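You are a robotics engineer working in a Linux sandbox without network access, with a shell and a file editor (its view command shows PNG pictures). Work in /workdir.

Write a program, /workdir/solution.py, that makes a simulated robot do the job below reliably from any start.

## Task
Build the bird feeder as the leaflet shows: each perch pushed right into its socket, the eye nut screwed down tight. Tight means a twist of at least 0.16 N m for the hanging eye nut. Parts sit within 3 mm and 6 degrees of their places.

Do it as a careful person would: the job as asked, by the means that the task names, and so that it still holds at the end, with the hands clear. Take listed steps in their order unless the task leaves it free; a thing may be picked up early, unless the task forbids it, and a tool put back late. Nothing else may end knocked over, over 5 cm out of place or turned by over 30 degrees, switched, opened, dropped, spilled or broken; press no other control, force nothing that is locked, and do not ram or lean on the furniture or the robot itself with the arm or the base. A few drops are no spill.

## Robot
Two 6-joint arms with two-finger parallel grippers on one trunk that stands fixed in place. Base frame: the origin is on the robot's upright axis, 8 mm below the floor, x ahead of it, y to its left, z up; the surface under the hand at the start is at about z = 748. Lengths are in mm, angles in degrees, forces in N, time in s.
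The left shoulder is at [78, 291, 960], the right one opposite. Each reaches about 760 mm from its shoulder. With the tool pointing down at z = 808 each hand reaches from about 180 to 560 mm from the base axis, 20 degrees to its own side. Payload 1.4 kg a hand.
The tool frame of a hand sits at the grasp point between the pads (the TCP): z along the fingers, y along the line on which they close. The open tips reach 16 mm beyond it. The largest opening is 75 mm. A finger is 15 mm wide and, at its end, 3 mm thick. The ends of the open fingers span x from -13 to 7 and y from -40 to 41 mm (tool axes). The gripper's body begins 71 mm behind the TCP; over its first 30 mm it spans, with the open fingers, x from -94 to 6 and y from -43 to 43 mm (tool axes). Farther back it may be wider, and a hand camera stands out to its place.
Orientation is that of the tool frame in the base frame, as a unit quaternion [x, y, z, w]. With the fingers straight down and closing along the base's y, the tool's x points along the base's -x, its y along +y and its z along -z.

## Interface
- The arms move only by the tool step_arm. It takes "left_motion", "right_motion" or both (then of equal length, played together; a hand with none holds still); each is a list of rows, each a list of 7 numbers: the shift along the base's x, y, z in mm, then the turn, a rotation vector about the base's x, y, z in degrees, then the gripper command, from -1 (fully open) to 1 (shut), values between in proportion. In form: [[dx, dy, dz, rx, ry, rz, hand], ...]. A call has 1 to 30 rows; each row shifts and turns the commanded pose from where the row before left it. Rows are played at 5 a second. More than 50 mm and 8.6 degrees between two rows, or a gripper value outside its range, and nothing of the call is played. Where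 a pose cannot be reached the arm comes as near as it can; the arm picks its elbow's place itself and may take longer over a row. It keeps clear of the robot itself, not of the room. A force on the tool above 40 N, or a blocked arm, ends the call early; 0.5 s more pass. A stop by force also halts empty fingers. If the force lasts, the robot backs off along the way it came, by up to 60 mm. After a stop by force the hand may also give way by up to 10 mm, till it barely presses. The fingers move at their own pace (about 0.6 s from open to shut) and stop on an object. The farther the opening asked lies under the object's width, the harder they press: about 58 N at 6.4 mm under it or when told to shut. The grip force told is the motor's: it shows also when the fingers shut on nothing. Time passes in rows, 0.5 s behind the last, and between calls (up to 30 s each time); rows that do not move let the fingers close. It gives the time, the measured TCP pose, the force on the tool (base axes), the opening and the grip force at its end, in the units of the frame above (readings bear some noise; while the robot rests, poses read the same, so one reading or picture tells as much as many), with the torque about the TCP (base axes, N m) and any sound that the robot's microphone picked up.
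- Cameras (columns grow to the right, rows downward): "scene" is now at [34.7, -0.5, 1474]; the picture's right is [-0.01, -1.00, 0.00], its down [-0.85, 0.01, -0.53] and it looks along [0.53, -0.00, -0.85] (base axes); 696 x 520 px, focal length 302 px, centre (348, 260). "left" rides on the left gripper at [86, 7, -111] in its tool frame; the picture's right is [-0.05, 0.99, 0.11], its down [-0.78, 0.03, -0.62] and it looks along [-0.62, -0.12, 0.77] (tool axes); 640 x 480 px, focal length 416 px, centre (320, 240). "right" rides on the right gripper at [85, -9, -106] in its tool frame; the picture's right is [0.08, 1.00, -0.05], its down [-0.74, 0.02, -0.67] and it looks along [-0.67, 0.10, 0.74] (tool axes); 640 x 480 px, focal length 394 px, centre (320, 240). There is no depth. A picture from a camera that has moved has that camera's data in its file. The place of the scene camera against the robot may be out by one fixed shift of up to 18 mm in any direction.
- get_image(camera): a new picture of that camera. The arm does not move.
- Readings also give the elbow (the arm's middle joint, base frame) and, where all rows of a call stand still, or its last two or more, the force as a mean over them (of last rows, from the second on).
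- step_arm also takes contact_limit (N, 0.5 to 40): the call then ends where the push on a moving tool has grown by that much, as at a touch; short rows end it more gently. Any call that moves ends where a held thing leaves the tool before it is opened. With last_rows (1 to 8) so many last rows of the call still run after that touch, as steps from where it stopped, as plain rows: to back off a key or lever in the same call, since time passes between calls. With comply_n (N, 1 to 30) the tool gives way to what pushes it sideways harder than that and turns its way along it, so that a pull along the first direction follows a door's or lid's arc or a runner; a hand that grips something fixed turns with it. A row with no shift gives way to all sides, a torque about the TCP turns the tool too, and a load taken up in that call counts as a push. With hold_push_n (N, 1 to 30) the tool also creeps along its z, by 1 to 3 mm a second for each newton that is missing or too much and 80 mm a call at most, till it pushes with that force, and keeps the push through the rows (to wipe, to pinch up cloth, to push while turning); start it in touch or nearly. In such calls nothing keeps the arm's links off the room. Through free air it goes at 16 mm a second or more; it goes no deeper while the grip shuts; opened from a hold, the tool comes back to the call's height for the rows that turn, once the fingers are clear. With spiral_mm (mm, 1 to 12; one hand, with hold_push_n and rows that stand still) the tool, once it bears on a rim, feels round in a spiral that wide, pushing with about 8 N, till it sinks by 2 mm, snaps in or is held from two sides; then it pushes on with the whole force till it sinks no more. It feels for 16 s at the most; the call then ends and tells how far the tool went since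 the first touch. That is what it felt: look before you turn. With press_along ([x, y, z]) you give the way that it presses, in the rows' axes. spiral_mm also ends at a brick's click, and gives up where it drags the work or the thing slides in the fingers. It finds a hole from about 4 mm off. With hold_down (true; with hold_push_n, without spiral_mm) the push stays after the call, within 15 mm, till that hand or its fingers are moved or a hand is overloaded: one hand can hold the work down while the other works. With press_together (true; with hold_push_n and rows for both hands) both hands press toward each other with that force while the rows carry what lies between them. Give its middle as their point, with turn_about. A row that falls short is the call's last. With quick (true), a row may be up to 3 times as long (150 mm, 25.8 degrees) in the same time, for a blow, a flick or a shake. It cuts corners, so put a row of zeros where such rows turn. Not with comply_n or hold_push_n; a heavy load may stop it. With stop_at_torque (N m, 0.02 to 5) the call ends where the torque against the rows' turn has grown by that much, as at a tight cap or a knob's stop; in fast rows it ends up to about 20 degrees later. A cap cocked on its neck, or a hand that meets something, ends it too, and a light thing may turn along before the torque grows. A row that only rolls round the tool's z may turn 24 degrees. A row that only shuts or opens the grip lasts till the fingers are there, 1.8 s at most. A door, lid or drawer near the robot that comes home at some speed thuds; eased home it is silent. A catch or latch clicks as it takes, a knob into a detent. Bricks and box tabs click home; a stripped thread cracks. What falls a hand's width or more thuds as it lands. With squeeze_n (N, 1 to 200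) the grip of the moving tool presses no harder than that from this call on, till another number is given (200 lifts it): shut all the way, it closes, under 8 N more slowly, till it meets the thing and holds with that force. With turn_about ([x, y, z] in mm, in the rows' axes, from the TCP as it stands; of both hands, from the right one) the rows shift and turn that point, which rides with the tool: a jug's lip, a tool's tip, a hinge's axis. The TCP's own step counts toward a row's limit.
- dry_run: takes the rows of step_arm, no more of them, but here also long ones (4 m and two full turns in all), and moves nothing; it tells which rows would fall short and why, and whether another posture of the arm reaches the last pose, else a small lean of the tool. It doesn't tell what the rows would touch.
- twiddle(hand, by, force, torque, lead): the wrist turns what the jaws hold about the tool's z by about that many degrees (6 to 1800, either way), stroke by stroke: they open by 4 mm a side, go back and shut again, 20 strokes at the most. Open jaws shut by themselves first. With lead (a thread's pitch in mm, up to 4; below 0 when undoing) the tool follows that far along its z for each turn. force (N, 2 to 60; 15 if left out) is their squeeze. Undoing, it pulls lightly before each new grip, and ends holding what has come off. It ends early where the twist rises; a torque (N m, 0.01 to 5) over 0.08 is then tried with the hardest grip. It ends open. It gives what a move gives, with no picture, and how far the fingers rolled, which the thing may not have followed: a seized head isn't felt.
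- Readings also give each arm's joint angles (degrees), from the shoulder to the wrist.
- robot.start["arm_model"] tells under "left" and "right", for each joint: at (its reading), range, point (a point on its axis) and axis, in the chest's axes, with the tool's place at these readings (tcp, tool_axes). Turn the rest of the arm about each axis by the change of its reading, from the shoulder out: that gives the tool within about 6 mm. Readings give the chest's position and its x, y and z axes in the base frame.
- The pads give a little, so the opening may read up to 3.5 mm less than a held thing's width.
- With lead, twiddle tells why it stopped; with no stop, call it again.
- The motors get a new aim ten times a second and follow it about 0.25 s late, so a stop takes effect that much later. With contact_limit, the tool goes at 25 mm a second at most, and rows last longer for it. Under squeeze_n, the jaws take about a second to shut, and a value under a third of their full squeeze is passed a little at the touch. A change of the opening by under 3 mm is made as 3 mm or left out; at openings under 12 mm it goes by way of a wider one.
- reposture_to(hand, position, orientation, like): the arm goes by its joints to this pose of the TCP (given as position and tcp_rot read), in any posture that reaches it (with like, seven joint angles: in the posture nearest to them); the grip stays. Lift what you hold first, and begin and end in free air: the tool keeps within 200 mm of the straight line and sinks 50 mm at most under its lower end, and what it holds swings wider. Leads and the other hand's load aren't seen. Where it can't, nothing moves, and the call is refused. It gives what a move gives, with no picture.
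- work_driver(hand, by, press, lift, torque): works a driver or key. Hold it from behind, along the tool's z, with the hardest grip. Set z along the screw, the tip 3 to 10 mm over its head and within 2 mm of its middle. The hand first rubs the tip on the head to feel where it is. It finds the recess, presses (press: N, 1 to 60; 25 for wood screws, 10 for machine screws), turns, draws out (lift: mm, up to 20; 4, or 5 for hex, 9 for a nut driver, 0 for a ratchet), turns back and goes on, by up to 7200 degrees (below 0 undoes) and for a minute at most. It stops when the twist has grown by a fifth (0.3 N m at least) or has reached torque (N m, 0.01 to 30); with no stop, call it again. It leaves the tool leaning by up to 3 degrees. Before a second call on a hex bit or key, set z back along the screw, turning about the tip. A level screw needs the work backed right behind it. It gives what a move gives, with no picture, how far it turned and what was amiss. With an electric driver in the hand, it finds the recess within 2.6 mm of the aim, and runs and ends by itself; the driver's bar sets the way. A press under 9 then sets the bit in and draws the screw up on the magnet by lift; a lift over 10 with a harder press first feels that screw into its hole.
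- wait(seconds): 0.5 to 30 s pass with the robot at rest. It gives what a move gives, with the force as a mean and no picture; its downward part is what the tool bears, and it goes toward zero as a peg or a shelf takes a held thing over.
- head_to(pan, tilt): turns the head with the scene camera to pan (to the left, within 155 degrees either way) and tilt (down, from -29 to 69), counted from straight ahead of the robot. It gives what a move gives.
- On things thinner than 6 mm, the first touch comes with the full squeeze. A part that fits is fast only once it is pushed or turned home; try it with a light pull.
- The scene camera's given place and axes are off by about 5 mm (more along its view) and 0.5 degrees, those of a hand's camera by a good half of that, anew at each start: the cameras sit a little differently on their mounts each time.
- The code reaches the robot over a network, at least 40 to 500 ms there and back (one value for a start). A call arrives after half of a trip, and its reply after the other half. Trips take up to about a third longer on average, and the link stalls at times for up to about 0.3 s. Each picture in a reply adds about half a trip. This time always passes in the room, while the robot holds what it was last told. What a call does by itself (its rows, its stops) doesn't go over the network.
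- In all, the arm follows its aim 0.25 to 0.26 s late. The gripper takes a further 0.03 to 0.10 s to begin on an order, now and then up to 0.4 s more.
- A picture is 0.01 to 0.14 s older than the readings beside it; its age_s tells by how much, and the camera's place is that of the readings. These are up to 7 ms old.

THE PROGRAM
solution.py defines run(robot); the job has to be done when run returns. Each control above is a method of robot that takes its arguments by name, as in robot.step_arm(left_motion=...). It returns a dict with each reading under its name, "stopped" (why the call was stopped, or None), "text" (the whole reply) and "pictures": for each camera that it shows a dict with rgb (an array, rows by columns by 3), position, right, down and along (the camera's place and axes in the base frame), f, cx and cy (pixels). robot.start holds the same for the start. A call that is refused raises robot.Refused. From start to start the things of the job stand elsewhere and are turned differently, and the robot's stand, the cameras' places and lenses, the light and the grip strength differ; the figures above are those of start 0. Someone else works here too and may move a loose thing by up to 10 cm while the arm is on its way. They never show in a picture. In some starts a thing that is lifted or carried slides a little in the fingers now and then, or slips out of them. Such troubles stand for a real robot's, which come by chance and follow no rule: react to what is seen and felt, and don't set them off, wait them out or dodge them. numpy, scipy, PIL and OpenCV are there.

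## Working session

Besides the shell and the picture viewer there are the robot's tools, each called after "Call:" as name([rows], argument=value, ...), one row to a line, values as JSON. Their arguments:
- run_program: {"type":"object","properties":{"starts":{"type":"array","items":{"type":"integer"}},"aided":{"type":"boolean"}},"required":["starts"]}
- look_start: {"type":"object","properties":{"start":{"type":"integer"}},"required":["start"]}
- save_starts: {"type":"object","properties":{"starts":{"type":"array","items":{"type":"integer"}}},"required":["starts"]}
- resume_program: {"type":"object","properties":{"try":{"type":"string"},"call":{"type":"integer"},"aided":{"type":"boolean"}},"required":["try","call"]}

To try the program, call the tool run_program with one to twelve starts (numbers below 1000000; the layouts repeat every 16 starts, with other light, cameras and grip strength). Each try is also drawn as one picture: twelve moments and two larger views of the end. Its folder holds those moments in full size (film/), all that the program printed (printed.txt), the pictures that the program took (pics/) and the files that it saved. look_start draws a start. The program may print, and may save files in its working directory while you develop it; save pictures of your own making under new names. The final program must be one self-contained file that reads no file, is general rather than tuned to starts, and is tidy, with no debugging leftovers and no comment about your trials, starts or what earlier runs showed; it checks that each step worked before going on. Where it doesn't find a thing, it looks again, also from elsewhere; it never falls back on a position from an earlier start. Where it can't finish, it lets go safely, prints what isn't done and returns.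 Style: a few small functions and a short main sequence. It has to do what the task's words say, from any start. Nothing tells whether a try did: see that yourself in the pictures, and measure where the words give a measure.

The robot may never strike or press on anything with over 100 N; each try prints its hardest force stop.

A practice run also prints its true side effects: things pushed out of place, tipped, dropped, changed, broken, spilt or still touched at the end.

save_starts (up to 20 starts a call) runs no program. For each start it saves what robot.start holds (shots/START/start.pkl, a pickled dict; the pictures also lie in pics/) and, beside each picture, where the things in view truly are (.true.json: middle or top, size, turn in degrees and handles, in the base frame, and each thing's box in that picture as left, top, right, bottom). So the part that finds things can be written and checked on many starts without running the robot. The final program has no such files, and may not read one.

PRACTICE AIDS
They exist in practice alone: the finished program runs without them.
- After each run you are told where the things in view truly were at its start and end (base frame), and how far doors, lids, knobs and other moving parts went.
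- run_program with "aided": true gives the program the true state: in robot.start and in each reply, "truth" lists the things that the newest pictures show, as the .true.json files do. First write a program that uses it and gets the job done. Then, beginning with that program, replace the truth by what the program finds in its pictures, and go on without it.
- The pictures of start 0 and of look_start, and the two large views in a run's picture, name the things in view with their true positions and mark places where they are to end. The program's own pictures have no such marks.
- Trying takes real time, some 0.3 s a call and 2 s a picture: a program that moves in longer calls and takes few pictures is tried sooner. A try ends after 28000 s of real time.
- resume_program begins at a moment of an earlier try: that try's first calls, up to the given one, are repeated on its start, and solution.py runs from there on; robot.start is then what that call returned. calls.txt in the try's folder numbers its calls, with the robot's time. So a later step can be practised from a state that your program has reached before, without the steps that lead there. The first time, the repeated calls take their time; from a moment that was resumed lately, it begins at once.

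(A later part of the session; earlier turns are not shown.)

```bash
cd /workdir && cat src/d_arm.py src/e_vision.py
```

```text
# ---------------------------------------------------------------- the arms

JOINT_AXES = np.array([Z, Y, Y, Y, X, Z])
JOINT_SHIFTS = np.array([(0, 0, 0), (20, 0, 0), (0, 0, 264), (-60, 0, 245), (0, 0, 74), (0, 0, 0)])
JOINT_LIMITS = np.array([(-140, -85, 18, -88, -88, -118), (140, 118, 170, 88, 88, 118)])
WRIST_TO_TCP = pose((44, 0, 166.4))
MASSES = [(1, (0, 0, 132), 1.3), (2, (-30, 0, 122), 1.0), (3, (0, 0, 37), 0.4), (5, (4, 0, 66), 1.0)]
BACKLASH = np.array([0.12, 0, 0, 0, 0.06, 0.02])
JOINT_PLAY = (0.06, 0.05, 0.06, 0.1, 0.1, 0.1)
STIFFNESS = np.array([80, 80, 80, 10, 10, 10]) * RAD * 1000
WIDE_OPEN = 75


def link_frames(shoulder, joints):
    """The frames of the six links and of the tool."""
    frames = [shoulder]
    for i in range(6):
        frames.append(frames[-1] @ pose(JOINT_SHIFTS[i], np.multiply.outer(joints[..., i], JOINT_AXES[i])))
    return frames[1:] + [frames[-1] @ WRIST_TO_TCP]


def joint_angles(shoulder, tools):
    """Joint angles for tool poses, and by how many mm each pose lies inside the arm's reach."""
    wrist = inv(shoulder) @ tools @ inv(WRIST_TO_TCP)
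    pan = azimuth(origin(wrist))
    planar = spin(Z, -pan) @ wrist
    euler = Rotation.from_matrix(planar[..., :3, :3].reshape(-1, 3, 3)).as_euler("YXZ", degrees=True)
    pitch, yaw, roll = (angle.reshape(np.shape(pan)) for angle in euler.T)
    out = planar[..., 0, 3] - 20 - 74 * np.sin(pitch * RAD)
    up = planar[..., 2, 3] - 74 * np.cos(pitch * RAD)
    upper, fore, span = 264, np.hypot(60, 245), np.hypot(out, up)
    bend = np.arccos(np.clip((span ** 2 - upper ** 2 - fore ** 2) / (2 * upper * fore), -1, 1))
    lift = (np.arctan2(out, up) - np.arctan2(fore * np.sin(bend), upper + fore * np.cos(bend))) / RAD
    elbow = (bend + np.arctan2(60, 245)) / RAD
    return np.stack([pan, lift, elbow, wrap(pitch - lift - elbow), yaw, roll], -1), upper + fore - span


def gravity_torques(joints):
    frames = link_frames(np.eye(4), joints)
    torques = np.zeros(np.shape(joints))
    for link, centre, mass in MASSES:
        for i in range(1, min(link, 4) + 1):
            lever = apply(frames[link], np.array(centre)) - origin(frames[i])
            torques[..., i] += (np.cross(lever, -0.0098 * mass * Z) * (frames[i][..., :3, :3] @ JOINT_AXES[i])).sum(-1)
    return torques


def levers(frames, point):
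    """How fast each joint moves the point, in mm a radian."""
    return np.stack([np.cross(frame[..., :3, :3] @ axis, point - origin(frame))
                     for frame, axis in zip(frames, JOINT_AXES)], -2)


def yielding(joints, force):
    """By how much the joints' commands must lead for the tool to exert this force."""
    frames = link_frames(np.eye(4), joints)
    return (levers(frames, origin(frames[-1])) * force[..., None, :]).sum(-1) / STIFFNESS


class Lag(Belief):
    """Learns how far the soft joints stay behind their commands, from weight and from friction."""
    LOCAL = np.array([0.03, 0.1, 0.1, 0.2, 0.1, 0.06])
    SCATTER = np.array([0.3, 0.4, 0.6, 0.7, 0.5, 0.5])

    def __init__(self):
        super().__init__(24)
        self.local = self.add(self.LOCAL)
        self.add([0, 0.04, 0.03, 0.2, 0.2, 0] + [0.06] * 6 + [0, 0.015, 0, 0, 0, 0])
        self.mean[12:] = [0.22, 0.2, 0.2, 0.35, 0.35, 0.3] + [0, 0.06, 0.04, 0, 0, 0]

    def terms(self, joints, sides):
        torques = gravity_torques(joints)
        return np.stack(np.broadcast_arrays(1, torques, sides, sides * abs(torques)), -2)

    def predict(self, joints, sides):
        """The lag at these angles for joints that slide upward (side 1) or downward (-1)."""
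        return (self.terms(joints, sides) * self.mean.reshape(4, 6)).sum(-2)

    def learn(self, joints, sides, lag, noise):
        misfit = lag - self.predict(joints, sides)
        self.observe(np.hstack([np.diag(term) for term in self.terms(joints, sides)]), misfit.clip(-1, 1),
                     noise * self.SCATTER)


def camera_pose(picture):
    axes = Rotation.from_matrix(np.transpose([picture[key] for key in ("right", "down", "along")]))
    return pose(picture["position"], axes.as_rotvec() / RAD)


class Arm:
    """One arm: what it reads, what it was told, and where its links truly are."""

    def __init__(self, belief, name, start):
        self.belief, self.name, self.load, self.posture = belief, name, None, None
        self.mount = pose((60, 300 if name == "left" else -300, 960))
        self.shoulder = Frame(belief, None, self.mount, (9, 9, 9, 0.5, 0.9, 0.3))
        self.offsets = belief.add((0.5, 0.7, 0.7, 2.5, 2.5, 2.5))
        self.sag = belief.add((0, 0.03, 0.03, 0.25, 0.3, 0))
        belief.mean[self.sag] = (0, 0.05, 0.03, 0.3, 0.5, 0)
        self.play = belief.add(JOINT_PLAY)
        self.aim = self.reading(start)
        self.joints, self.slack, self.lag = joint_angles(self.mount, self.aim)[0], np.zeros(6), Lag()
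        self.command, self.force, self.grip, self.opening = self.joints, np.zeros(3), WIDE_OPEN, WIDE_OPEN
        self.camera_mount = inv(self.aim) @ camera_pose(start["pictures"][name])
        self.camera = Frame(belief, self, self.pose() @ self.camera_mount, (2, 2, 2, 0.3, 0.3, 0.3))

    def reading(self, reply):
        return quaternion_pose(reply[self.name + "_position"], reply[self.name + "_tcp_rot"])

    def follow(self, tool):
        """Takes in a new reading of the tool's pose."""
        joints = joint_angles(self.mount, tool)[0]
        self.slack = np.clip(self.slack - (joints - self.joints), -BACKLASH, BACKLASH)
        self.belief.fade(self.play, JOINT_PLAY, np.exp(-norm(joints - self.joints) / 25))
        self.lag.fade(self.lag.local, Lag.LOCAL, np.exp(-norm(joints - self.joints) / 150))
        self.joints = joints

    def errors(self, joints):
        mean = self.belief.mean
        return mean[self.offsets] + mean[self.sag] * gravity_torques(joints) + mean[self.play] + self.slack

    def links(self, joints):
        return link_frames(self.shoulder.pose(), joints + self.errors(joints))

    def pose(self):
        return self.links(self.joints)[-1]

    def jacobian(self):
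        result = self.shoulder.jacobian()
        twists = np.array([adjoint(link)[:, 3:] @ axis for link, axis in zip(self.links(self.joints), JOINT_AXES)]).T
        result[:, self.offsets] = result[:, self.play] = twists
        result[:, self.sag] = twists * gravity_torques(self.joints)
        return result

    def solve(self, tools):
        """The readings at which the tool truly has these poses, and the room to the arm's limits."""
        joints, reach = joint_angles(self.shoulder.pose(), tools)
        joints = joints - self.errors(joints - self.errors(joints))
        room = np.minimum(joints - JOINT_LIMITS[0], JOINT_LIMITS[1] - joints).min(-1)
        return joints, np.minimum(room, reach)

    def pieces(self, joints, opening):
        """The convex pieces of arm and hand with their frames; the four finger pieces come first."""
        links = self.links(joints)
        tool = links[-1]
        jaws = [tool @ np.diag([1, side, 1, 1]) @ slide(Y, opening / 2) for side in (1, -1)]
        return ([(hull, jaw) for hull in FINGER for jaw in jaws] + [(hull, tool) for hull in PALM + [BOOM]]
                + [(LENS, tool @ self.camera_mount), (WRIST, links[3]), (FOREARM, links[2]), (UPPER_ARM, links[1])])


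# ---------------------------------------------------------------- fitting parts to pictures

GAMMA = 1.6
EDGE_COLOURS = np.array([(0.2, 0.3, 0.1), (-1.5, 1.5, 0), (0, 1, -1)], np.float32)


def sample(image, pixels):
    pixels = pixels.astype(np.float32)
    return cv2.remap(image, pixels[..., 0], pixels[..., 1], cv2.INTER_LINEAR, borderMode=cv2.BORDER_REPLICATE)


class View:
    """A picture, the camera that took it, and where the robot blocks the sight."""

    def __init__(self, world, picture, camera):
        self.world, self.camera, self.rgb = world, camera, picture["rgb"]
        self.focal, self.centre = picture["f"], np.array([picture["cx"], picture["cy"]]) - 0.5
        self.light = cv2.GaussianBlur(self.rgb.astype(np.float32) ** GAMMA, (0, 0), 0.7)
        self.robot_depth = self.draw_robot()

    def project(self, local):
        return local[..., :2] / np.maximum(local[..., 2:], 1) * self.focal + self.centre

    def draw_robot(self):
        depth = np.full(self.rgb.shape[:2], np.inf, np.float32)
        eye, outlines = inv(self.camera.pose()), []
        for arm in self.world.arms:
            pieces = arm.pieces(arm.joints, arm.opening)
            for hull, frame in pieces[:5] if arm.camera is self.camera else pieces:
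                corners = apply(eye @ frame, hull.corners)
                if corners[:, 2].max() > 20:
                    outlines.append((corners[:, 2].min(), self.project(corners).clip(-3000, 3000)))
        for near, pixels in sorted(outlines, key=lambda outline: -outline[0]):
            cv2.fillConvexPoly(depth, cv2.convexHull(pixels.astype(np.int32)), float(near))
        return cv2.erode(depth, np.ones((9, 9), np.uint8))

    def edges(self, part):
        """The rows of the part's edges that should show in this picture."""
        camera, shape = self.camera.pose(), part.shape()
        eye = apply(inv(shape), origin(camera))
        step = np.clip(4 * norm(eye - CLOUDS[part.kind], axis=1).min() / self.focal, 1.2, 5)
        rows = np.vstack([solid.edges(eye, step) for solid in SHAPES[part.kind]])
        local = apply(inv(camera) @ shape, rows[:, :3])
        pixels = self.project(local)
        keep = (local[:, 2] > 40) & (pixels > 4).all(1) & (pixels < np.array(self.rgb.shape[1::-1]) - 5).all(1)
        if not (part.kind == "perch" and part.parent is self.camera.parent):
            keep[keep] = self.robot_depth[tuple(pixels[keep, ::-1].astype(int).T)] > local[keep, 2]
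        for other in self.world.parts:
            if keep.any() and (other.kind != "tube" or other is part):
                back = inv(other.shape())
                for solid in SHAPES[other.kind]:
                    keep[keep] = ~solid.hides(apply(back @ shape, rows[keep, :3]), apply(back, origin(camera)))
        return rows[keep]

    def outline(self, part, rows):
        """Pixels, outward normals and pixel motion (per shift, turn and growth of the part) of edge rows."""
        shape = inv(self.camera.pose()) @ part.shape()
        local, scale = apply(shape, rows[:, :3]), self.world.scale
        optics = np.concatenate([np.tile(np.eye(2), (len(rows), 1, 1)), -(local[:, :2] / local[:, 2:])[..., None]], 2)
        moves = optics * self.focal / local[:, 2, None, None] @ shape[:3, :3]
        tangents, outward = (np.einsum("nij,nj->ni", moves, rows[:, k:k + 3]) for k in (3, 6))
        normals = unit(tangents[:, ::-1] * (1, -1))
        normals *= np.where((normals * outward).sum(1, keepdims=True) < 0, -1, 1)
        motion = [moves / scale, np.cross(rows[:, None, :3], moves) * RAD, moves @ rows[:, :3, None] / scale]
        return self.project(local), normals, np.concatenate(motion, 2)

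    def profiles(self, pixels, normals, reach):
        """Edge strength along each normal, at half-pixel steps from -reach to reach."""
        steps = np.arange(-reach - 0.5, reach + 0.6, 0.5)
        line = pixels[:, None] + steps[:, None] * normals[:, None]
        sideways = normals[:, None, ::-1] * (1, -1)
        light = np.mean([sample(self.light, line + offset * sideways) for offset in (-1.5, 0, 1.5)], 0)
        level = (cv2.blur(light, (35, 1)) ** (1 / GAMMA) + 15) ** GAMMA
        return norm((light[:, 2:] - light[:, :-2]) / level[:, 1:-1] @ EDGE_COLOURS.T, axis=2) / GAMMA

    def match(self, pixels, normals, reach):
        """The offset to the best edge near each pixel, and the trust in it."""
        strength = self.profiles(pixels, normals, reach + 1)
        steps = np.arange(-reach - 0.5, reach + 0.6, 0.5)
        before, middle, after = strength[:, :-2], strength[:, 1:-1], strength[:, 2:]
        peaks = ((middle >= before) & (middle > after)) * middle
        best = np.arange(len(pixels)), (np.minimum(peaks, 0.12) * np.exp(-(steps / reach) ** 2)).argmax(1)
        bend = np.minimum(before - 2 * middle + after, -1e-9)[best]
        offsets = steps[best[1]] + np.clip(0.25 * (before - after)[best] / bend, -0.5, 0.5)
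        return offsets, np.clip(peaks[best] / 0.04 - 0.4, 0, 1)

    def contrast(self, pixels, normals, width):
        """How evenly the inside of each outline differs in colour from its outside."""
        free = np.isinf(self.robot_depth).astype(np.float32)[..., None]
        tones = np.log(self.rgb.astype(np.float32) + 12)
        tones = np.dstack([tones - 0.7 * tones.mean(2, keepdims=True), free]) * free
        size = int(width) * 2 + 1
        blurred = cv2.blur(tones, (size, size))
        inner, outer = (sample(blurred, pixels + side * width * normals) for side in (-1, 1))
        steps = inner[..., :3] * outer[..., 3:] - outer[..., :3] * inner[..., 3:]
        return norm((steps / (norm(steps, axis=-1, keepdims=True) + 0.2)).mean(1), axis=-1)


def relative_jacobian(view, part):
    """How shift, turn and growth of a part against a camera depend on the belief."""
    motion = inv(adjoint(part.pose())) @ (part.jacobian() - view.camera.jacobian())
    return np.vstack([motion, np.eye(motion.shape[1])[view.world.growth]])


def search(view, part, rows, jacobian):
    """Tries poses all over the part's uncertainty and moves the mean to the one that fits best."""
    belief, rng = view.world.belief, view.world.rng
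    values, vectors = np.linalg.eigh(jacobian @ belief.cov @ jacobian.T)
    root = vectors * np.sqrt(np.maximum(values, 0))
    pixels, normals, motion = view.outline(part, rows[::len(rows) // 150 + 1])
    motion = motion @ root
    across = np.einsum("ni,nij->nj", normals, motion)
    stiffness, axes = np.linalg.eigh(across.T @ across / len(across))
    spread = np.sqrt(np.maximum(stiffness, 1e-9))
    best, blur = np.zeros(7), 1.3 * spread.max()
    while blur > 0.8:
        steps = (rng.normal(size=(900, 7)) * np.minimum(1.3, blur / spread)) @ axes.T
        tries = best + np.vstack([np.zeros(7), steps])
        if blur > 9 and part.kind != "perch" and np.ptp(pixels, axis=0).min() > 25:
            rim = rows[::len(rows) // 150 + 1, 9] > 0
            shifted = pixels[rim] + np.einsum("nij,kj->kni", motion[rim], tries)
            scores = view.contrast(shifted, normals[rim], blur / 4)
        else:
            reach = int(3 * blur + 2)
            strength = np.minimum(view.profiles(pixels + motion @ best, normals, reach), 0.1) * 10
            strength = cv2.GaussianBlur(strength.astype(np.float32), (0, 1), max(blur / 3, 0.8))
            columns = np.rint(2 * ((tries - best) @ across.T + reach)).astype(int).clip(0, 4 * reach)
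            scores = strength[np.arange(len(pixels)), columns].mean(1)
        best = tries[(scores * (1 - 0.006 * (tries ** 2).sum(1))).argmax()]
        blur /= 2
    belief.mean = belief.mean + belief.cov @ jacobian.T @ np.linalg.pinv(root, 1e-5).T @ best


def refine(view, part, rows, jacobian, prior):
    """Pulls the part's edges onto the picture's. Gives the information gained and the share that fits.

    Blur may swell or shrink a silhouette by a part of a pixel, which is fitted along."""
    belief, swelling = view.world.belief, 0
    for reach in (3, 2, 2, 2):
        pixels, normals, motion = view.outline(part, rows)
        offsets, trust = view.match(pixels, normals, reach)
        misfits = offsets - swelling * rows[:, 9]
        weights = trust / (1 + (misfits / (0.3 * reach)) ** 2)
        weights *= 6 * min(1, 25 / (weights.sum() + 1e-9))
        slopes = np.c_[np.einsum("ni,nij->nj", normals, motion), rows[:, 9]]
        normal, pulls = slopes.T @ (slopes * weights[:, None]), slopes.T @ (weights * offsets)
        coupling, before = normal[:7, 7] / (normal[7, 7] + 10), belief.mean
        information, pull = normal[:7, :7] - np.outer(coupling, normal[7, :7]), pulls[:7] - coupling * pulls[7]
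        belief.mean = prior + belief.gain(jacobian, information) @ (pull + information @ jacobian @ (before - prior))
        swelling = pulls[7] / (normal[7, 7] + 10) - coupling @ jacobian @ (belief.mean - before)
    return information, np.average((abs(misfits) < 1) * trust, weights=(1 + 2 * rows[:, 9]) * (0.5 + trust))


def fit(view, part):
    """Updates the belief from one part in one picture. None: out of sight; False: not where expected."""
    belief, prior = view.world.belief, view.world.belief.mean
    rows = view.edges(part)
    if rows[:, 9].sum() < 20:
        return None
    jacobian = relative_jacobian(view, part)
    search(view, part, rows, jacobian)
    rows = view.edges(part)
    if rows[:, 9].sum() >= 20:
        information, share = refine(view, part, rows, jacobian, prior)
        step = jacobian @ (belief.mean - prior)
        surprise = step @ np.linalg.pinv(jacobian @ belief.cov @ jacobian.T, 1e-10) @ step
        trace(view, part, rows, share, surprise)
        if share > 0.5 and surprise < 40:
            belief.tighten(jacobian, information)
            return True
    belief.mean = prior
    return False
```

```bash
cd /workdir && cat src/f_world.py src/g_motion.py
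```

```text
# ---------------------------------------------------------------- the robot in its room

KIT = ["base", "roof", "ring", "ring", "lid", "cone", "tube", "tube", "nut"] + ["perch"] * 4


class World:
    """The robot's controls together with all that is known about the room."""

    def __init__(self, robot):
        self.robot, self.belief, self.rng = robot, Belief(), np.random.default_rng(0)
        self.growth = self.belief.add([0.04])[0]
        self.table = Frame(self.belief, None, slide(Z, 745), (0, 0, 7, 0, 0, 0))
        self.arms = [Arm(self.belief, name, robot.start) for name in ("left", "right")]
        self.head = Frame(self.belief, None, camera_pose(robot.start["pictures"]["scene"]), (10, 10, 12, 0.6, 0.6, 0.6))
        self.parts, self.stack, self.missing = [], [], [Part(self, kind, np.eye(4), np.zeros(6)) for kind in KIT]
        self.fixtures, self.area, self.line = PLATFORM, None, 90

    @property
    def scale(self):
        return 1 + self.belief.mean[self.growth]

    @property
    def level(self):
        return origin(self.table.pose())[2]

    def other(self, arm):
        return self.arms[arm is self.arms[0]]

    def loose(self, *kinds):
        """The parts, of any kind or of these, that lie on the table."""
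        return [part for part in self.parts
                if part.parent is self.table and part not in self.stack and part.kind in (kinds or SHAPES)]

    def lose(self, part):
        self.parts.remove(part)
        self.missing.append(part)

    def call(self, control, **arguments):
        reply = getattr(self.robot, control)(**arguments)
        for arm in self.arms:
            arm.follow(arm.reading(reply))
            arm.opening, arm.posture = max(reply[arm.name + "_grip_width"], 0), reply[arm.name + "_joint angles"]
        return reply

    def view(self, arm=None):
        """A new picture from a hand's camera, or from the head's."""
        name = arm.name if arm else "scene"
        picture = self.robot.get_image(camera=name)["pictures"][name]
        if arm:
            arm.follow(camera_pose(picture) @ inv(arm.camera_mount))
        else:
            self.head.nominal = camera_pose(picture)
        return View(self, picture, arm.camera if arm else self.head)


def look(world, arm, parts=None):
    """Fits the parts, by default all, to a new picture and tells for each whether it was found."""
    view = world.view(arm)
    return {part: fit(view, part) for part in (world.parts if parts is None else parts)}


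# ---------------------------------------------------------------- moving

def obstacles(world, arm, ignore=()):
    """Points on everything that an arm has to keep clear of."""
    other = world.other(arm)
    clouds = [part.cloud() for part in world.parts if part is not arm.load and part not in ignore]
    if other not in ignore:
        clouds += [apply(frame, hull.cloud) for hull, frame in other.pieces(other.joints, other.opening)]
    return np.vstack(clouds + [world.fixtures])


def clearance(world, arm, joints, points, opening=None, loaded=True):
    """The least distance of an arm from the points and the table, for each row of joint angles."""
    pieces = arm.pieces(joints, arm.opening if opening is None else opening)
    if arm.load and loaded:
        pieces.append((LOADS[arm.load.kind], pieces[4][1] @ arm.load.local()))
    gaps = [np.minimum(hull.distance(frames, points), apply(frames, hull.corners)[..., 2].min(1) - world.level)
            for hull, frames in pieces]
    outward = (spin(Z, -joints[:, 0]) @ link_frames(np.eye(4), joints)[4])[:, 0, 3]
    return np.min(gaps + [outward - 70], 0)


def joint_line(start, goal, step=2.5):
    return np.linspace(start, goal, int(abs((goal - start) * (1, 1, 1, 0.6, 0.5, 0.4)).max() / step) + 2)


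def find_path(world, arm, goal, margin=25):
    """Joint waypoints to the goal that keep a margin, as far as both ends allow it."""
    points, ends = obstacles(world, arm), np.array([arm.joints, goal])
    tight = np.minimum(clearance(world, arm, ends, points) - 3, margin)

    def free(start, end):
        line = joint_line(start, end)
        needed = np.minimum((tight + 0.8 * abs(line[:, None] - ends).max(2)).min(1), margin)
        return (clearance(world, arm, line, points) >= needed).all()

    if free(*ends):
        return [arm.joints, goal]
    trees = [[[end]] for end in ends]
    for attempt in range(400):
        near, far = trees[attempt % 2], trees[1 - attempt % 2]
        route = near[world.rng.integers(len(near))] if attempt > 20 else near[0]
        lean = np.array([0, -12, 0, 0, 0, 0]) + 0.2 * (far[0][0] - route[-1])
        step = world.rng.uniform(0.3, 1.2) * (lean + world.rng.normal(size=6) * (10, 12, 15, 15, 12, 12))
        via = np.clip(route[-1] + step, *JOINT_LIMITS)
        if free(route[-1], via):
            near.append(route + [via])
            for rest in sorted(far, key=lambda rest: norm(rest[-1] - via))[:2]:
                if free(via, rest[-1]):
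                    path = near[-1] + rest[::-1]
                    for i in range(len(path) - 2, 0, -1):
                        if free(path[i - 1], path[i + 1]):
                            del path[i]
                    return path[::-1] if attempt % 2 else path
    return None


def rows_to(arm, commands):
    """step_arm rows through joint commands, and the aim they end at. They are rounded as the robot rounds them."""
    rows, aim = [], arm.aim
    for goal in link_frames(arm.mount, np.clip(commands, *JOINT_LIMITS))[-1]:
        step = difference(goal, aim)
        rows.append(np.r_[step[:3].round(1), step[3:].round(2), 1 - 2 * arm.grip / WIDE_OPEN].tolist())
        aim = nudged(aim, np.array(rows[-1][:6]))
    return rows, aim


def subdivided(commands, counts):
    return np.vstack([np.linspace(a, b, count + 1)[1:] for a, b, count in zip(commands, commands[1:], counts)])


def compose(commands, forces):
    """Rows and final aim for each arm that goes through joint commands while its force goes over to a given one."""
    lines, counts = {}, 1
    for arm, joints in commands.items():
        joints = np.vstack([arm.command, joints])
        lines[arm] = joints + yielding(joints, np.linspace(arm.force, forces.get(arm, arm.force), len(joints)))
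        aims = link_frames(arm.mount, lines[arm])[-1]
        lengths = norm(difference(aims[1:], aims[:-1]).reshape(-1, 2, 3), axis=2)
        counts = np.maximum(counts, (lengths / (46, 8.1)).max(1).astype(int) + 1)
    return {arm: rows_to(arm, subdivided(line, counts)) for arm, line in lines.items()}


def play(world, commands, forces={}, **options):
    """Plays rows of joint commands, for one arm or for both."""
    motions = {}
    for arm, (rows, aim) in compose(commands, forces).items():
        motions[arm.name + "_motion"] = rows
        arm.aim, arm.command, arm.force = aim, commands[arm][-1], forces.get(arm, arm.force) * np.ones(3)
    for first in range(0, len(rows), 30):
        reply = world.call("step_arm", **{key: rows[first:first + 30] for key, rows in motions.items()}, **options)
        if reply["stopped"] or "out of reach" in reply["text"]:
            note("STOPPED", reply["stopped"], [line for line in reply["text"].splitlines() if "out of reach" in line])
            for arm in commands:
                take_aim(world, arm)
            raise Trouble(f"a move ended early ({reply['stopped'] or 'out of reach'})")
    return reply


def take_aim(world, arm):
    """Makes the arm's aim known again after a stop: it is set to where the arm is."""
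    here = link_frames(arm.mount, arm.joints)[-1]
    position, turn = origin(here).round(1), Rotation.from_matrix(here[:3, :3]).as_quat().round(3)
    arm.aim, arm.command, arm.force = quaternion_pose(position, turn), arm.joints, np.zeros(3)
    with suppress(world.robot.Refused):
        world.call("reposture_to", hand=arm.name, position=position.tolist(), orientation=turn.tolist(), like=arm.posture)


def bear(world, forces, rows=5):
    """Lets arms push, from where they are, with these forces, or with as much of them as the robot allows."""
    commands = {arm: np.linspace(arm.command, arm.joints + arm.lag.predict(arm.joints, 0), rows + 1)[1:] for arm in forces}
    while max(norm(force) for force in forces.values()) > 2.5:
        trial = world.robot.dry_run(**{arm.name + "_motion": plan[0] for arm, plan in compose(commands, forces).items()})
        if "short by" not in trial["text"]:
            break
        note("DRY", trial["text"])
        forces = {arm: 0.8 * force for arm, force in forces.items()}
    play(world, commands, forces)


def set_jaws(world, arm, opening, **options):
    arm.grip = opening
    play(world, {arm: np.tile(arm.command, (2, 1))}, **options)


def paced(arm, line, pace, turn):
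    """Thins a dense line of joint angles out to rows of at most that shift and turn, which start and end gently."""
    tools = link_frames(arm.mount, line)[-1]
    steps = difference(tools[1:], tools[:-1])
    progress = np.r_[0, np.cumsum(np.maximum(norm(steps[:, :3], axis=1) / pace, norm(steps[:, 3:], axis=1) / turn))]
    count = int(progress[-1] + 2)
    speeds = np.minimum(np.minimum(np.arange(count), np.arange(count)[::-1]) + 1, 2)
    where = np.cumsum(speeds) / speeds.sum() * progress[-1]
    return np.transpose([np.interp(where, progress, angles) for angles in line.T])


def led(arm, legs):
    """Commands that lead the joints along legs of rows, ahead of them by their lag, and the last leg's sides."""
    starts = [arm.joints] + [leg[-1] for leg in legs]
    sides = [np.clip((leg[-1] - start) / 0.15, -1, 1) for leg, start in zip(legs, starts)]
    return np.vstack([leg + arm.lag.predict(leg, side) for leg, side in zip(legs, sides)]), sides[-1]


def move_freely(world, arm, commands, sides, noise):
    """Plays commands that should touch nothing, and learns from where the joints come to rest."""
    play(world, {arm: commands})
    lag = arm.command - arm.joints
    if abs(lag).max() > 3.5:
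        note("LAG", lag)
        take_aim(world, arm)
        raise Trouble(f"the {arm.name} arm is held back")
    arm.lag.learn(arm.joints, sides, lag, noise)


def travel(world, arm, goal, polite=True):
    """Goes through free air to these joint angles. If polite, an idle arm that is in the way is parked first."""
    path = find_path(world, arm, goal)
    if not path and polite and world.other(arm).grip:
        hover(world, world.other(arm), polite=False)
        path = find_path(world, arm, goal)
    path = path or find_path(world, arm, goal, 12)
    if not path:
        raise Trouble(f"there is no free way for the {arm.name} arm")
    move_freely(world, arm, *led(arm, [paced(arm, joint_line(*leg), 40, 7.5) for leg in zip(path, path[1:])]), 1)


def straight(arm, tool, pace):
    """Legs of rows that take the tool straight to a true pose, at a pace in mm a row."""
    way = difference(tool, arm.pose())
    shares = np.linspace(0, 1, int(norm(way * (1, 1, 1, 3, 3, 3)) / 30) + 2)[1:, None]
    line = arm.solve(nudged(np.array([arm.pose()] * len(shares)), shares * way))[0]
    rows = paced(arm, np.vstack([arm.joints, line]), pace, 6)
    return np.array_split(rows, min(len(shares), len(rows)))


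def glide(world, arm, tool, pace=12):
    """Goes straight to a tool pose, to within a few millimetres."""
    return play(world, {arm: led(arm, straight(arm, tool, pace))[0]})


def tremor(count):
    """Offsets for so many rows that shake the joints loose from their friction, fading toward the end."""
    sizes = np.minimum(1.05 + 0.16 * np.arange(count), 2.5) * (-1) ** np.arange(count)
    return np.outer(np.r_[0, sizes[1:]][::-1], (0.25, 0.6, -0.45, 0.4, 0.4, 0.3))


def settle(world, arm, tool, tolerance=2, tries=3):
    """Goes straight and exactly to a tool pose, and tells by how much it is still off."""
    for _ in range(tries):
        line = straight(arm, tool, 8)
        goal = line[-1][-1]
        if norm(origin(tool) - origin(arm.pose())) > 10:
            approach, rest = led(arm, line)[0], np.tile(goal, (11, 1))
        else:
            approach, rest = np.zeros((0, 6)), np.vstack([np.linspace(arm.joints, goal, 5)] + [goal] * 9)
        move_freely(world, arm, np.vstack([approach, rest + arm.lag.predict(goal, 0) + tremor(len(rest))]), 0, 0.28)
        error = norm(origin(tool) - origin(arm.pose()))
        note("settle", difference(tool, arm.pose()))
        if error < tolerance:
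            break
    return error


def stir(world, arm, way, radius):
    """Shakes the tool round in a spiral across the way that it presses, so that its load finds a hole."""
    phase = np.linspace(0, 1, 30)
    offsets = spin(way, 900 * phase)[:, :3, :3] @ unit(np.cross(way, X + Z)) * radius * np.sin(np.pi * phase)[:, None]
    play(world, {arm: arm.command + arm.solve(pose(offsets) @ arm.pose())[0] - arm.joints + tremor(30)})


def hover(world, arm, outward=95, radius=220, polite=True):
    """Takes a hand above everything on the table; by default off to its side, where it hides nothing."""
    heading = outward if arm.name == "left" else -outward
    tool = arm.mount @ spin(Z, heading) @ pose((radius, 0, 105)) @ aimed(0, 20)
    travel(world, arm, joint_angles(arm.mount, tool)[0], polite)


SIGHT = 24


def viewpoints(world, arm, target, distances, elevations, points, margin=25):
    """Free joint angles from which the hand's camera sees the target, with their headings and elevations."""
    heading, distance, elevation = grid(np.arange(-130, 131, 10), distances, elevations)
    sight = spin(Y, -SIGHT)[:3, 2]
    tools = pose(target) @ aimed(heading, 90 - SIGHT - elevation) @ slide(sight, -distance) @ pose(-origin(arm.camera_mount))
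    joints, room = arm.solve(tools)
    keep = room > 5
    if keep.any():
        keep[keep] = clearance(world, arm, joints[keep], points, WIDE_OPEN) > margin
    return joints[keep], heading[keep], distance[keep], elevation[keep]


def body_cloud(arm, tools):
    """Points on the arm for each of the tool poses."""
    pieces = arm.pieces(arm.solve(np.array(tools))[0], WIDE_OPEN)
    return thinned(np.vstack([apply(frames, hull.cloud).reshape(-1, 3) for hull, frames in pieces]), 20)


def ease(world, arm, stages, points, opening, loaded=False):
    """How roomy each candidate is through all its stages (tool poses): above zero it can be done."""
    joints, room = zip(*(arm.solve(tools) for tools in stages))
    score = np.minimum(np.min(room, 0) - 3, 12)
    for stage in joints:
        good = score > 0
        if good.any():
            score[good] = np.minimum(score[good], clearance(world, arm, stage[good], points, opening, loaded))
    return score + 0.02 * np.minimum(np.min(room, 0), 40) * (score > 0)


def in_sight(eyes, target, points):
    """Which of the eyes see the target past all the points."""
    ranges = np.arange(45, 185, 5)
    gaps = cKDTree(points).query(target + unit(eyes - target)[:, None] * ranges[:, None], distance_upper_bound=20)[0]
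    return (gaps > 3 + 0.08 * ranges).all(1)


def stand_by(world, arm, target, bearing, keep_out=np.zeros((0, 3))):
    """Takes an arm to where its camera sees the target across the bearing, and clear of the keep_out points."""
    points = np.vstack([obstacles(world, arm), keep_out])
    joints, heading, distance, elevation = viewpoints(world, arm, target, (190, 240, 300, 390), (5, 20, 35, 55), points)
    if len(joints):
        eyes = origin(arm.links(joints)[-1] @ arm.camera_mount)
        across = norm(np.cross(unit(eyes - target), spin(Z, bearing)[:3, 0]), axis=1)
        clear = in_sight(eyes, target, np.vstack([obstacles(world, arm, [world.other(arm)]), keep_out]))
        scores = across ** 2 / distance * (1 - abs(elevation - 15) / 80) * (0.1 + clear)
        for i in np.argsort(-scores)[:3]:
            if find_path(world, arm, joints[i]):
                note("stand by", heading[i], distance[i], elevation[i], scores[i] * 200)
                return travel(world, arm, joints[i])
    hover(world, arm)


def make_way(world, arm, keep_out):
    """Parks an arm if it is near the keep_out points."""
    if min(hull.distance(frames, keep_out) for hull, frames in arm.pieces(arm.joints[None], arm.opening)) < 40:
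        hover(world, arm)
```

```bash
cd /workdir && cat src/h_handling.py src/i_stack.py
```

```text
# ---------------------------------------------------------------- taking and placing parts

# Height of the fingertips, how deep the fingers reach past the part's axis, its width, and the jaws' opening around it.
GRIPS = {"base": (35, 11, 6, 30), "cone": (20.5, 11, 15, 35), "ring": (32, 15, 58, 75), "tube": (28, 15, 58, 75),
         "lid": (13.5, 10, 18, 38), "roof": (23, 11, 23, 43), "nut": (3.5, 8, 20, 62), "perch": (0, 6.5, 8, 19)}
# How much higher a part that lies far out can be taken with the very fingertips.
HEADROOM = {"cone": 8, "ring": 8, "tube": 11, "lid": 3.5, "roof": 5}
# How far the fingers lean from the part's z axis while it is built in.
PITCHES = {kind: (46, 52, 55, 58, 61, 64) for kind in SHAPES} | {
    "base": (58, 61, 64), "nut": (60, 68, 76), "perch": (16, 24, 32, 40)}
# The turns of a part that make no difference to its place.
TURNS = {kind: spin(Z, np.arange(0, 360, 10)) for kind in SHAPES} | {
    "ring": spin(Z, (0, 180)), "perch": (spin(X, np.arange(0, 360, 15))[:, None] @ spin(Z, (0, 180))).reshape(-1, 4, 4)}
IN_HAND = np.array([2.5, 2.5, 2.5, 4, 4, 4])
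NUDGE = np.array([1, 1, 0, 0, 0, 0])


def backed(tools, length):
    return tools @ slide(Z, -length)


def raised(tools, height):
    return slide(Z, height) @ tools


def poised(kind, tools):
    """The tool poses from which the last stretch to these grips begins."""
    if kind != "perch":
        return backed(tools, 22)
    return pose(14 * unit(Z - tools[..., 2:3, 1] * tools[..., :3, 1])) @ tools


def carrying(arm, place):
    """The tool pose at which the arm's load is at this place."""
    return place @ inv(arm.load.local())


def crossing(heading, pitch, height, depth):
    """Tool poses whose fingers cross a part's z axis at this height and end so deep behind it."""
    return slide(Z, height) @ aimed(heading, pitch) @ slide(Z, depth - 16)


def upright_grips(heading, pitch, height, depth):
    """Like crossing, for the height of the fingers' lowest corner."""
    return crossing(heading, pitch, height + depth * np.cos(pitch * RAD) + 5.5 * np.sin(pitch * RAD), depth)


def building_grips(world, kind):
    """Tool poses in a part's frame: a row for each of its turns, a column for each style of grip."""
    height, depth = GRIPS[kind][0] * world.scale, GRIPS[kind][1]
    offset, pitch = grid({"ring": np.arange(-90, 90, 10), "perch": (-16, -11, -5)}.get(kind, [0]), PITCHES[kind])
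    if kind == "perch":
        return TURNS[kind][:, None] @ slide(X, offset) @ crossing(0, pitch, height, depth)
    return TURNS[kind][:, None] @ (crossing if kind == "nut" else upright_grips)(offset, pitch, height, depth)


def carrying_grips(world, kind, stretched):
    """Tool poses in the frame of a part that is only to be shifted; stretched ones are less sure but reach farther."""
    if kind == "nut":
        heading, pitch = grid((-15, 0, 15, 75, 105, 165, 180, 195, 255, 285) if stretched else (90, 270), (0, 20, 35, 45, 50))
        middle = slide(Y, (-22 + 14 * abs(np.sin(heading * RAD))) * world.scale)
        return inv(lying(world, kind)) @ middle @ upright_grips(heading, pitch, 1, 8)
    if kind == "perch":
        return crossing(*grid((0, 180), (0, 20, 40)), 0, 7)
    height, depth = (GRIPS[kind][0] + HEADROOM.get(kind, 0), 6) if stretched else GRIPS[kind][:2]
    return upright_grips(*grid(np.arange(0, 360, 10), (0, 20, 40, 52, 58, 63, 67)), height * world.scale, depth)


def lying(world, kind):
    """The pose of a part that rests on the table at its origin."""
    return pose((0, 0, 13.9 * world.scale), 106 * X) if kind == "nut" else slide(Z, 4 * world.scale * (kind == "perch"))


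def scenery(world, *ignore):
    """Points on everything but the arms and the ignored parts."""
    return np.vstack([part.cloud() for part in world.parts if part not in ignore] + [world.fixtures])


def taking_ease(world, arm, part, place, grips):
    tools = place @ grips
    stages = [tools, poised(part.kind, tools), backed(tools, 70), raised(tools, 45)]
    return ease(world, arm, stages, scenery(world, part), GRIPS[part.kind][3])


def placing_poses(stages, grips):
    """The tool poses that take a part through its stages and then leave it."""
    return [stage @ grips for stage in stages] + [backed(stages[-1] @ grips, 70)]


def wanted_grips(world, arm, kind, stages, points):
    """The grips with which an arm can take a part through these stages, and how easily."""
    grips = building_grips(world, kind)
    worth = ease(world, arm, placing_poses(stages, grips.reshape(-1, 4, 4)), points, GRIPS[kind][3])
    worth = worth.reshape(len(grips), -1).max(0)
    return grips[:, worth > 0].reshape(-1, 4, 4), np.tile(worth[worth > 0], len(grips))


def best_turn(world, arm, stages, grip, points):
    """The turn of the load with which it goes through its stages most easily."""
    turns = TURNS[arm.load.kind]
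    return turns[ease(world, arm, placing_poses(stages, turns @ grip), points, GRIPS[arm.load.kind][3]).argmax()]


def best_grip(world, part, place, wanted):
    """Score, arm and grip for taking a part from a place. wanted gives each arm's grips and their worth."""
    best = 0, None, None
    for arm, (grips, worth) in wanted.items():
        if len(grips):
            if part.kind == "perch" and origin(place)[2] < world.level + 9:
                grips = backed(grips, 5.6 / np.maximum(-(place @ grips)[:, 2, 2], 0.6))
            taking = taking_ease(world, arm, part, place, grips)
            score = np.minimum(taking, worth) + 0.1 * (taking + worth) * (np.minimum(taking, worth) > 0)
            if score.max() > best[0]:
                best = score.max(), arm, grips[score.argmax()]
    return best


def free_places(world, part, count):
    """Some poses in which the part could lie on the table, well away from everything else."""
    spots = box(np.arange(240, 700, 10), np.arange(-500, 501, 10), [0])
    radius = np.ptp(CLOUDS[part.kind], axis=0).max() / 2
    gaps = cKDTree(scenery(world, part)[:, :2]).query(spots[:, :2])[0] - radius
    spots = spots[(gaps > 22) & (((spots + Z) @ world.area.T).max(1) < -radius / 2)]
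    if not len(spots):
        return []
    yaws = np.outer(world.rng.uniform(0, 360, count), Z)
    return world.table.pose() @ pose(world.rng.choice(spots, count), yaws) @ lying(world, part.kind)


def clasp(world, arm, part, grip, squeeze):
    """Shuts the jaws on a part; grip is the tool's pose in the part's frame."""
    width, arm.grip = GRIPS[part.kind][2:]
    travel(world, arm, arm.solve(backed(part.pose() @ grip, 70))[0])
    if not look(world, arm)[part] and part in world.loose():
        world.lose(part)
        raise Trouble(f"the {part.kind} is not where it was")
    settle(world, arm, poised(part.kind, part.pose() @ grip), 3)
    look(world, arm, [part])
    reached = settle(world, arm, part.pose() @ grip) < 4.5
    if reached:
        on_table = apply(arm.pose(), FINGER[0].corners)[:, 2].min() < world.level + 3
        if on_table:
            bear(world, {arm: -2 * Z}, 2)
        set_jaws(world, arm, 0, squeeze_n=squeeze)
        if on_table:
            bear(world, {arm: 0}, 2)
    note("grip", part.kind, arm.opening, difference(part.pose() @ grip, arm.pose()))
    if not reached or arm.opening < width * world.scale - 4:
        let_go(world, arm, part.kind)
        part.loosen(5 * NUDGE)
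        raise Trouble(f"the jaws missed the {part.kind}")


def let_go(world, arm, kind):
    if arm.force.any():
        bear(world, {arm: 0})
    set_jaws(world, arm, GRIPS[kind][3])
    glide(world, arm, backed(arm.pose(), 70))


def grasp(world, arm, part, grip, lift=45):
    """Takes hold of a part and lifts it."""
    tool = part.pose() @ grip
    make_way(world, world.other(arm), body_cloud(arm, [tool, backed(tool, 70), raised(tool, 45)]))
    clasp(world, arm, part, grip, 40 if part.kind == "perch" else 25)
    part.put(arm, part.pose(), IN_HAND)
    arm.load = part
    if lift:
        glide(world, arm, raised(arm.pose(), lift))
    found = look(world, arm, [part])
    note("in hand", found[part], difference(part.pose(), arm.pose() @ part.nominal))


def centre_load(arm):
    """Tells the belief that the jaws keep the axis of their load in the plane midway between them."""
    local, axis = arm.load.local(), X if arm.load.kind == "perch" else Z
    points = np.outer(origin(inv(local)) @ axis + np.array([-30, 30]), axis)
    jacobian = np.zeros((2, len(arm.belief.mean)))
    jacobian[:, arm.load.index] = np.c_[[local[1, :3]] * 2, np.cross(points, local[1, :3]) * RAD]
    arm.belief.observe(jacobian, -apply(local, points)[:, 1], (1, 1))


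def release(world, arm, parent, place, spread):
    """Lets go of the load, which is then at about this place."""
    part, arm.load = arm.load, None
    part.put(parent, place, spread)
    let_go(world, arm, part.kind)


def set_down(world, arm, place):
    """Puts the load down at a place on the table."""
    make_way(world, world.other(arm), body_cloud(arm, [carrying(arm, place), backed(carrying(arm, place), 70)]))
    travel(world, arm, arm.solve(carrying(arm, raised(place, 45)))[0])
    look(world, arm)
    glide(world, arm, carrying(arm, raised(place, -2)), 5)
    release(world, arm, world.table, place, arm.load.resting(3))
    look(world, arm)


def relay(world, part, rating):
    """Carries a part to the place on the table that rating likes best."""
    for stretched in (False, True):
        grips = carrying_grips(world, part.kind, stretched)
        scores = {arm: taking_ease(world, arm, part, part.pose(), grips) for arm in world.arms}
        if np.max(list(scores.values())) > 0:
            break
    takers = {arm: (grips[score > 0], score[score > 0]) for arm, score in scores.items()}
    plans = []
    for place in free_places(world, part, 150):
        score, arm, grip = best_grip(world, part, place, takers)
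        if score > 0:
            plans.append((min(score + 5, rating(place)), arm, grip, place))
        if sum(plan[0] > 1 for plan in plans) > 8:
            break
    score, arm, grip, place = max(plans, key=lambda plan: plan[0], default=[0] * 4)
    if score <= 0:
        raise Trouble(f"there is no way to shift the {part.kind}")
    note("RELAY", part.kind, score, arm.name, origin(place), azimuth(place[:3, 0]), len(plans))
    grasp(world, arm, part, grip)
    set_down(world, arm, place)


def fetch(world, part, wanted):
    """Gets a part into a hand by one of the wanted grips, by way of another place if need be."""
    for _ in range(3):
        score, arm, grip = best_grip(world, part, part.pose(), wanted)
        if score > 0:
            note("FETCH", part.kind, score, arm.name, azimuth((part.pose() @ grip)[:3, 2]), np.arccos(-grip[2, 2]) / RAD)
            grasp(world, arm, part, grip)
            return arm, grip
        relay(world, part, lambda place: best_grip(world, part, place, wanted)[0])
    raise Trouble(f"the {part.kind} cannot be taken the right way")


def watch(world, arm):
    """Looks at the stack and the load with both hands. If the load isn't found, it has slid: it is sought more widely."""
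    views = [world.view(eye) for eye in (arm, world.other(arm))]
    for view in views:
        for part in world.stack:
            fit(view, part)
    for doubt in (0.2, 1, 2):
        arm.load.loosen(doubt * IN_HAND)
        centre_load(arm)
        if False not in [fit(view, arm.load) for view in (views[::-1] if arm.load.kind == "perch" else views)]:
            break


def line_up(world, arm, place, lead, way, tolerance):
    """Brings the load to 5 mm short of place(), until its lead point is seen to lie on the line along way."""
    for attempt in range(6):
        settle(world, arm, carrying(arm, slide(way, -5) @ place()), 1.3)
        watch(world, arm)
        miss = apply(place(), lead) - apply(arm.load.pose(), lead)
        note("line up", miss)
        if norm(np.cross(miss, way)) < tolerance * (1 + attempt / 4):
            break


def enter(world, arm, place, lead, way, tolerance):
    """Feels the load, lead point first, into an opening that it meets at place() on its way."""

    def depth():
        return (apply(arm.load.pose(), lead) - apply(place(), lead)) @ way

    for attempt in range(5):
        line_up(world, arm, place, lead, way, tolerance)
        settle(world, arm, carrying(arm, slide(way, 2.5) @ place()), tries=1)
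        note("thrust", depth())
        bear(world, {arm: 2 * way}, 3)
        for radius in (2, 4):
            note("pressed", depth())
            if depth() < 4:
                stir(world, arm, way, radius)
        bear(world, {arm: 0}, 2)
        note("entered", depth(), apply(arm.load.pose(), lead) - apply(place(), lead))
        if depth() > 3.3:
            watch(world, arm)
            if depth() > 2.5 and norm(np.cross(apply(arm.load.pose(), lead) - apply(place(), lead), way)) < 5:
                return
        glide(world, arm, slide(way, -6 - depth()) @ arm.pose(), 4)
        world.stack[0].loosen(NUDGE / 2)
        watch(world, arm)
    raise Trouble(f"the {arm.load.kind} does not go in")


# ---------------------------------------------------------------- the stack on the rod

# The height of each part's foot in the stack; for the nut, where its thread begins.
SEATS = (0, 3.9, 4.7, 55.9, 99.3, 150.5, 192.8, 199.3, ROD_TOP - 8)
# Where the narrow bores begin over the foot, and how deep the wide parts reach into each other.
BORES, SPIGOT = {"cone": 0, "lid": 0, "roof": 19.9, "nut": 0}, 6.5


def on_rod(world, height):
    return pose(origin(world.stack[0].pose()) + height * world.scale * Z, world.line * Z)


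def rod_stages(world, kind, seat):
    """A part's poses on its way from over the rod down to its seat."""
    return [on_rod(world, height) for height in np.linspace(ROD_TOP + 28 - BORES.get(kind, 0), seat, 4)]


def attend(world, arm, target, tools):
    """Goes to the first of the tool poses and lets the other arm watch the target from the side."""
    keep_out = body_cloud(arm, tools)
    make_way(world, world.other(arm), keep_out)
    travel(world, arm, arm.solve(tools[0])[0])
    stand_by(world, world.other(arm), target, azimuth(target - origin(tools[-1] @ arm.camera_mount)), keep_out)


def stack(world, kind):
    """Puts the next part over the rod and on its seat."""
    base, seat = world.stack[0], SEATS[len(world.stack)]
    end = seat + 4 if kind == "nut" else seat
    part = min(world.loose(kind), key=lambda part: norm(origin(part.pose()) - origin(base.pose())))
    stages = rod_stages(world, kind, end)
    arm, grip = fetch(world, part, {arm: wanted_grips(world, arm, kind, stages, scenery(world, part)) for arm in world.arms})
    turn = best_turn(world, arm, stages, grip, scenery(world, part))
    focus = origin(on_rod(world, ROD_TOP - 10 if kind in BORES else seat + 15))
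    attend(world, arm, focus, placing_poses(rod_stages(world, kind, end), turn @ inv(part.local())))
    watch(world, arm)
    meeting = ROD_TOP - BORES[kind] if kind in BORES else seat + SPIGOT
    if kind not in BORES:
        glide(world, arm, carrying(arm, on_rod(world, seat + 45) @ turn), 15)
        watch(world, arm)
    enter(world, arm, lambda: on_rod(world, meeting) @ turn, BORES.get(kind, 0) * Z, -Z, 1.2)
    if kind != "nut":
        if kind in BORES:
            glide(world, arm, carrying(arm, on_rod(world, seat + 10) @ turn), 15)
        glide(world, arm, carrying(arm, on_rod(world, seat - 2) @ turn), 3)
        bear(world, {arm: -2 * Z}, 3)
        note("seat", difference(part.pose(), on_rod(world, seat) @ turn))
    release(world, arm, base, on_rod(world, seat) @ turn, (0.5, 0.5, 3, 2, 2, 3))
    base.loosen(NUDGE)
    for eye in world.arms:
        look(world, eye, world.stack + [part])
    error = difference(part.pose(), on_rod(world, seat) @ turn)
    note("PLACED", kind, error)
    if error[2] > 2 + end - seat or norm(error[3:5]) > 4:
        raise Trouble(f"the {kind} is not on its seat")
    part.put(base, raised(on_rod(world, seat), error[2]) @ turn @ spin(Z, error[5]), (0.6, 0.6, 0.5, 0.2, 0.2, 2))
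    world.stack.append(part)
```

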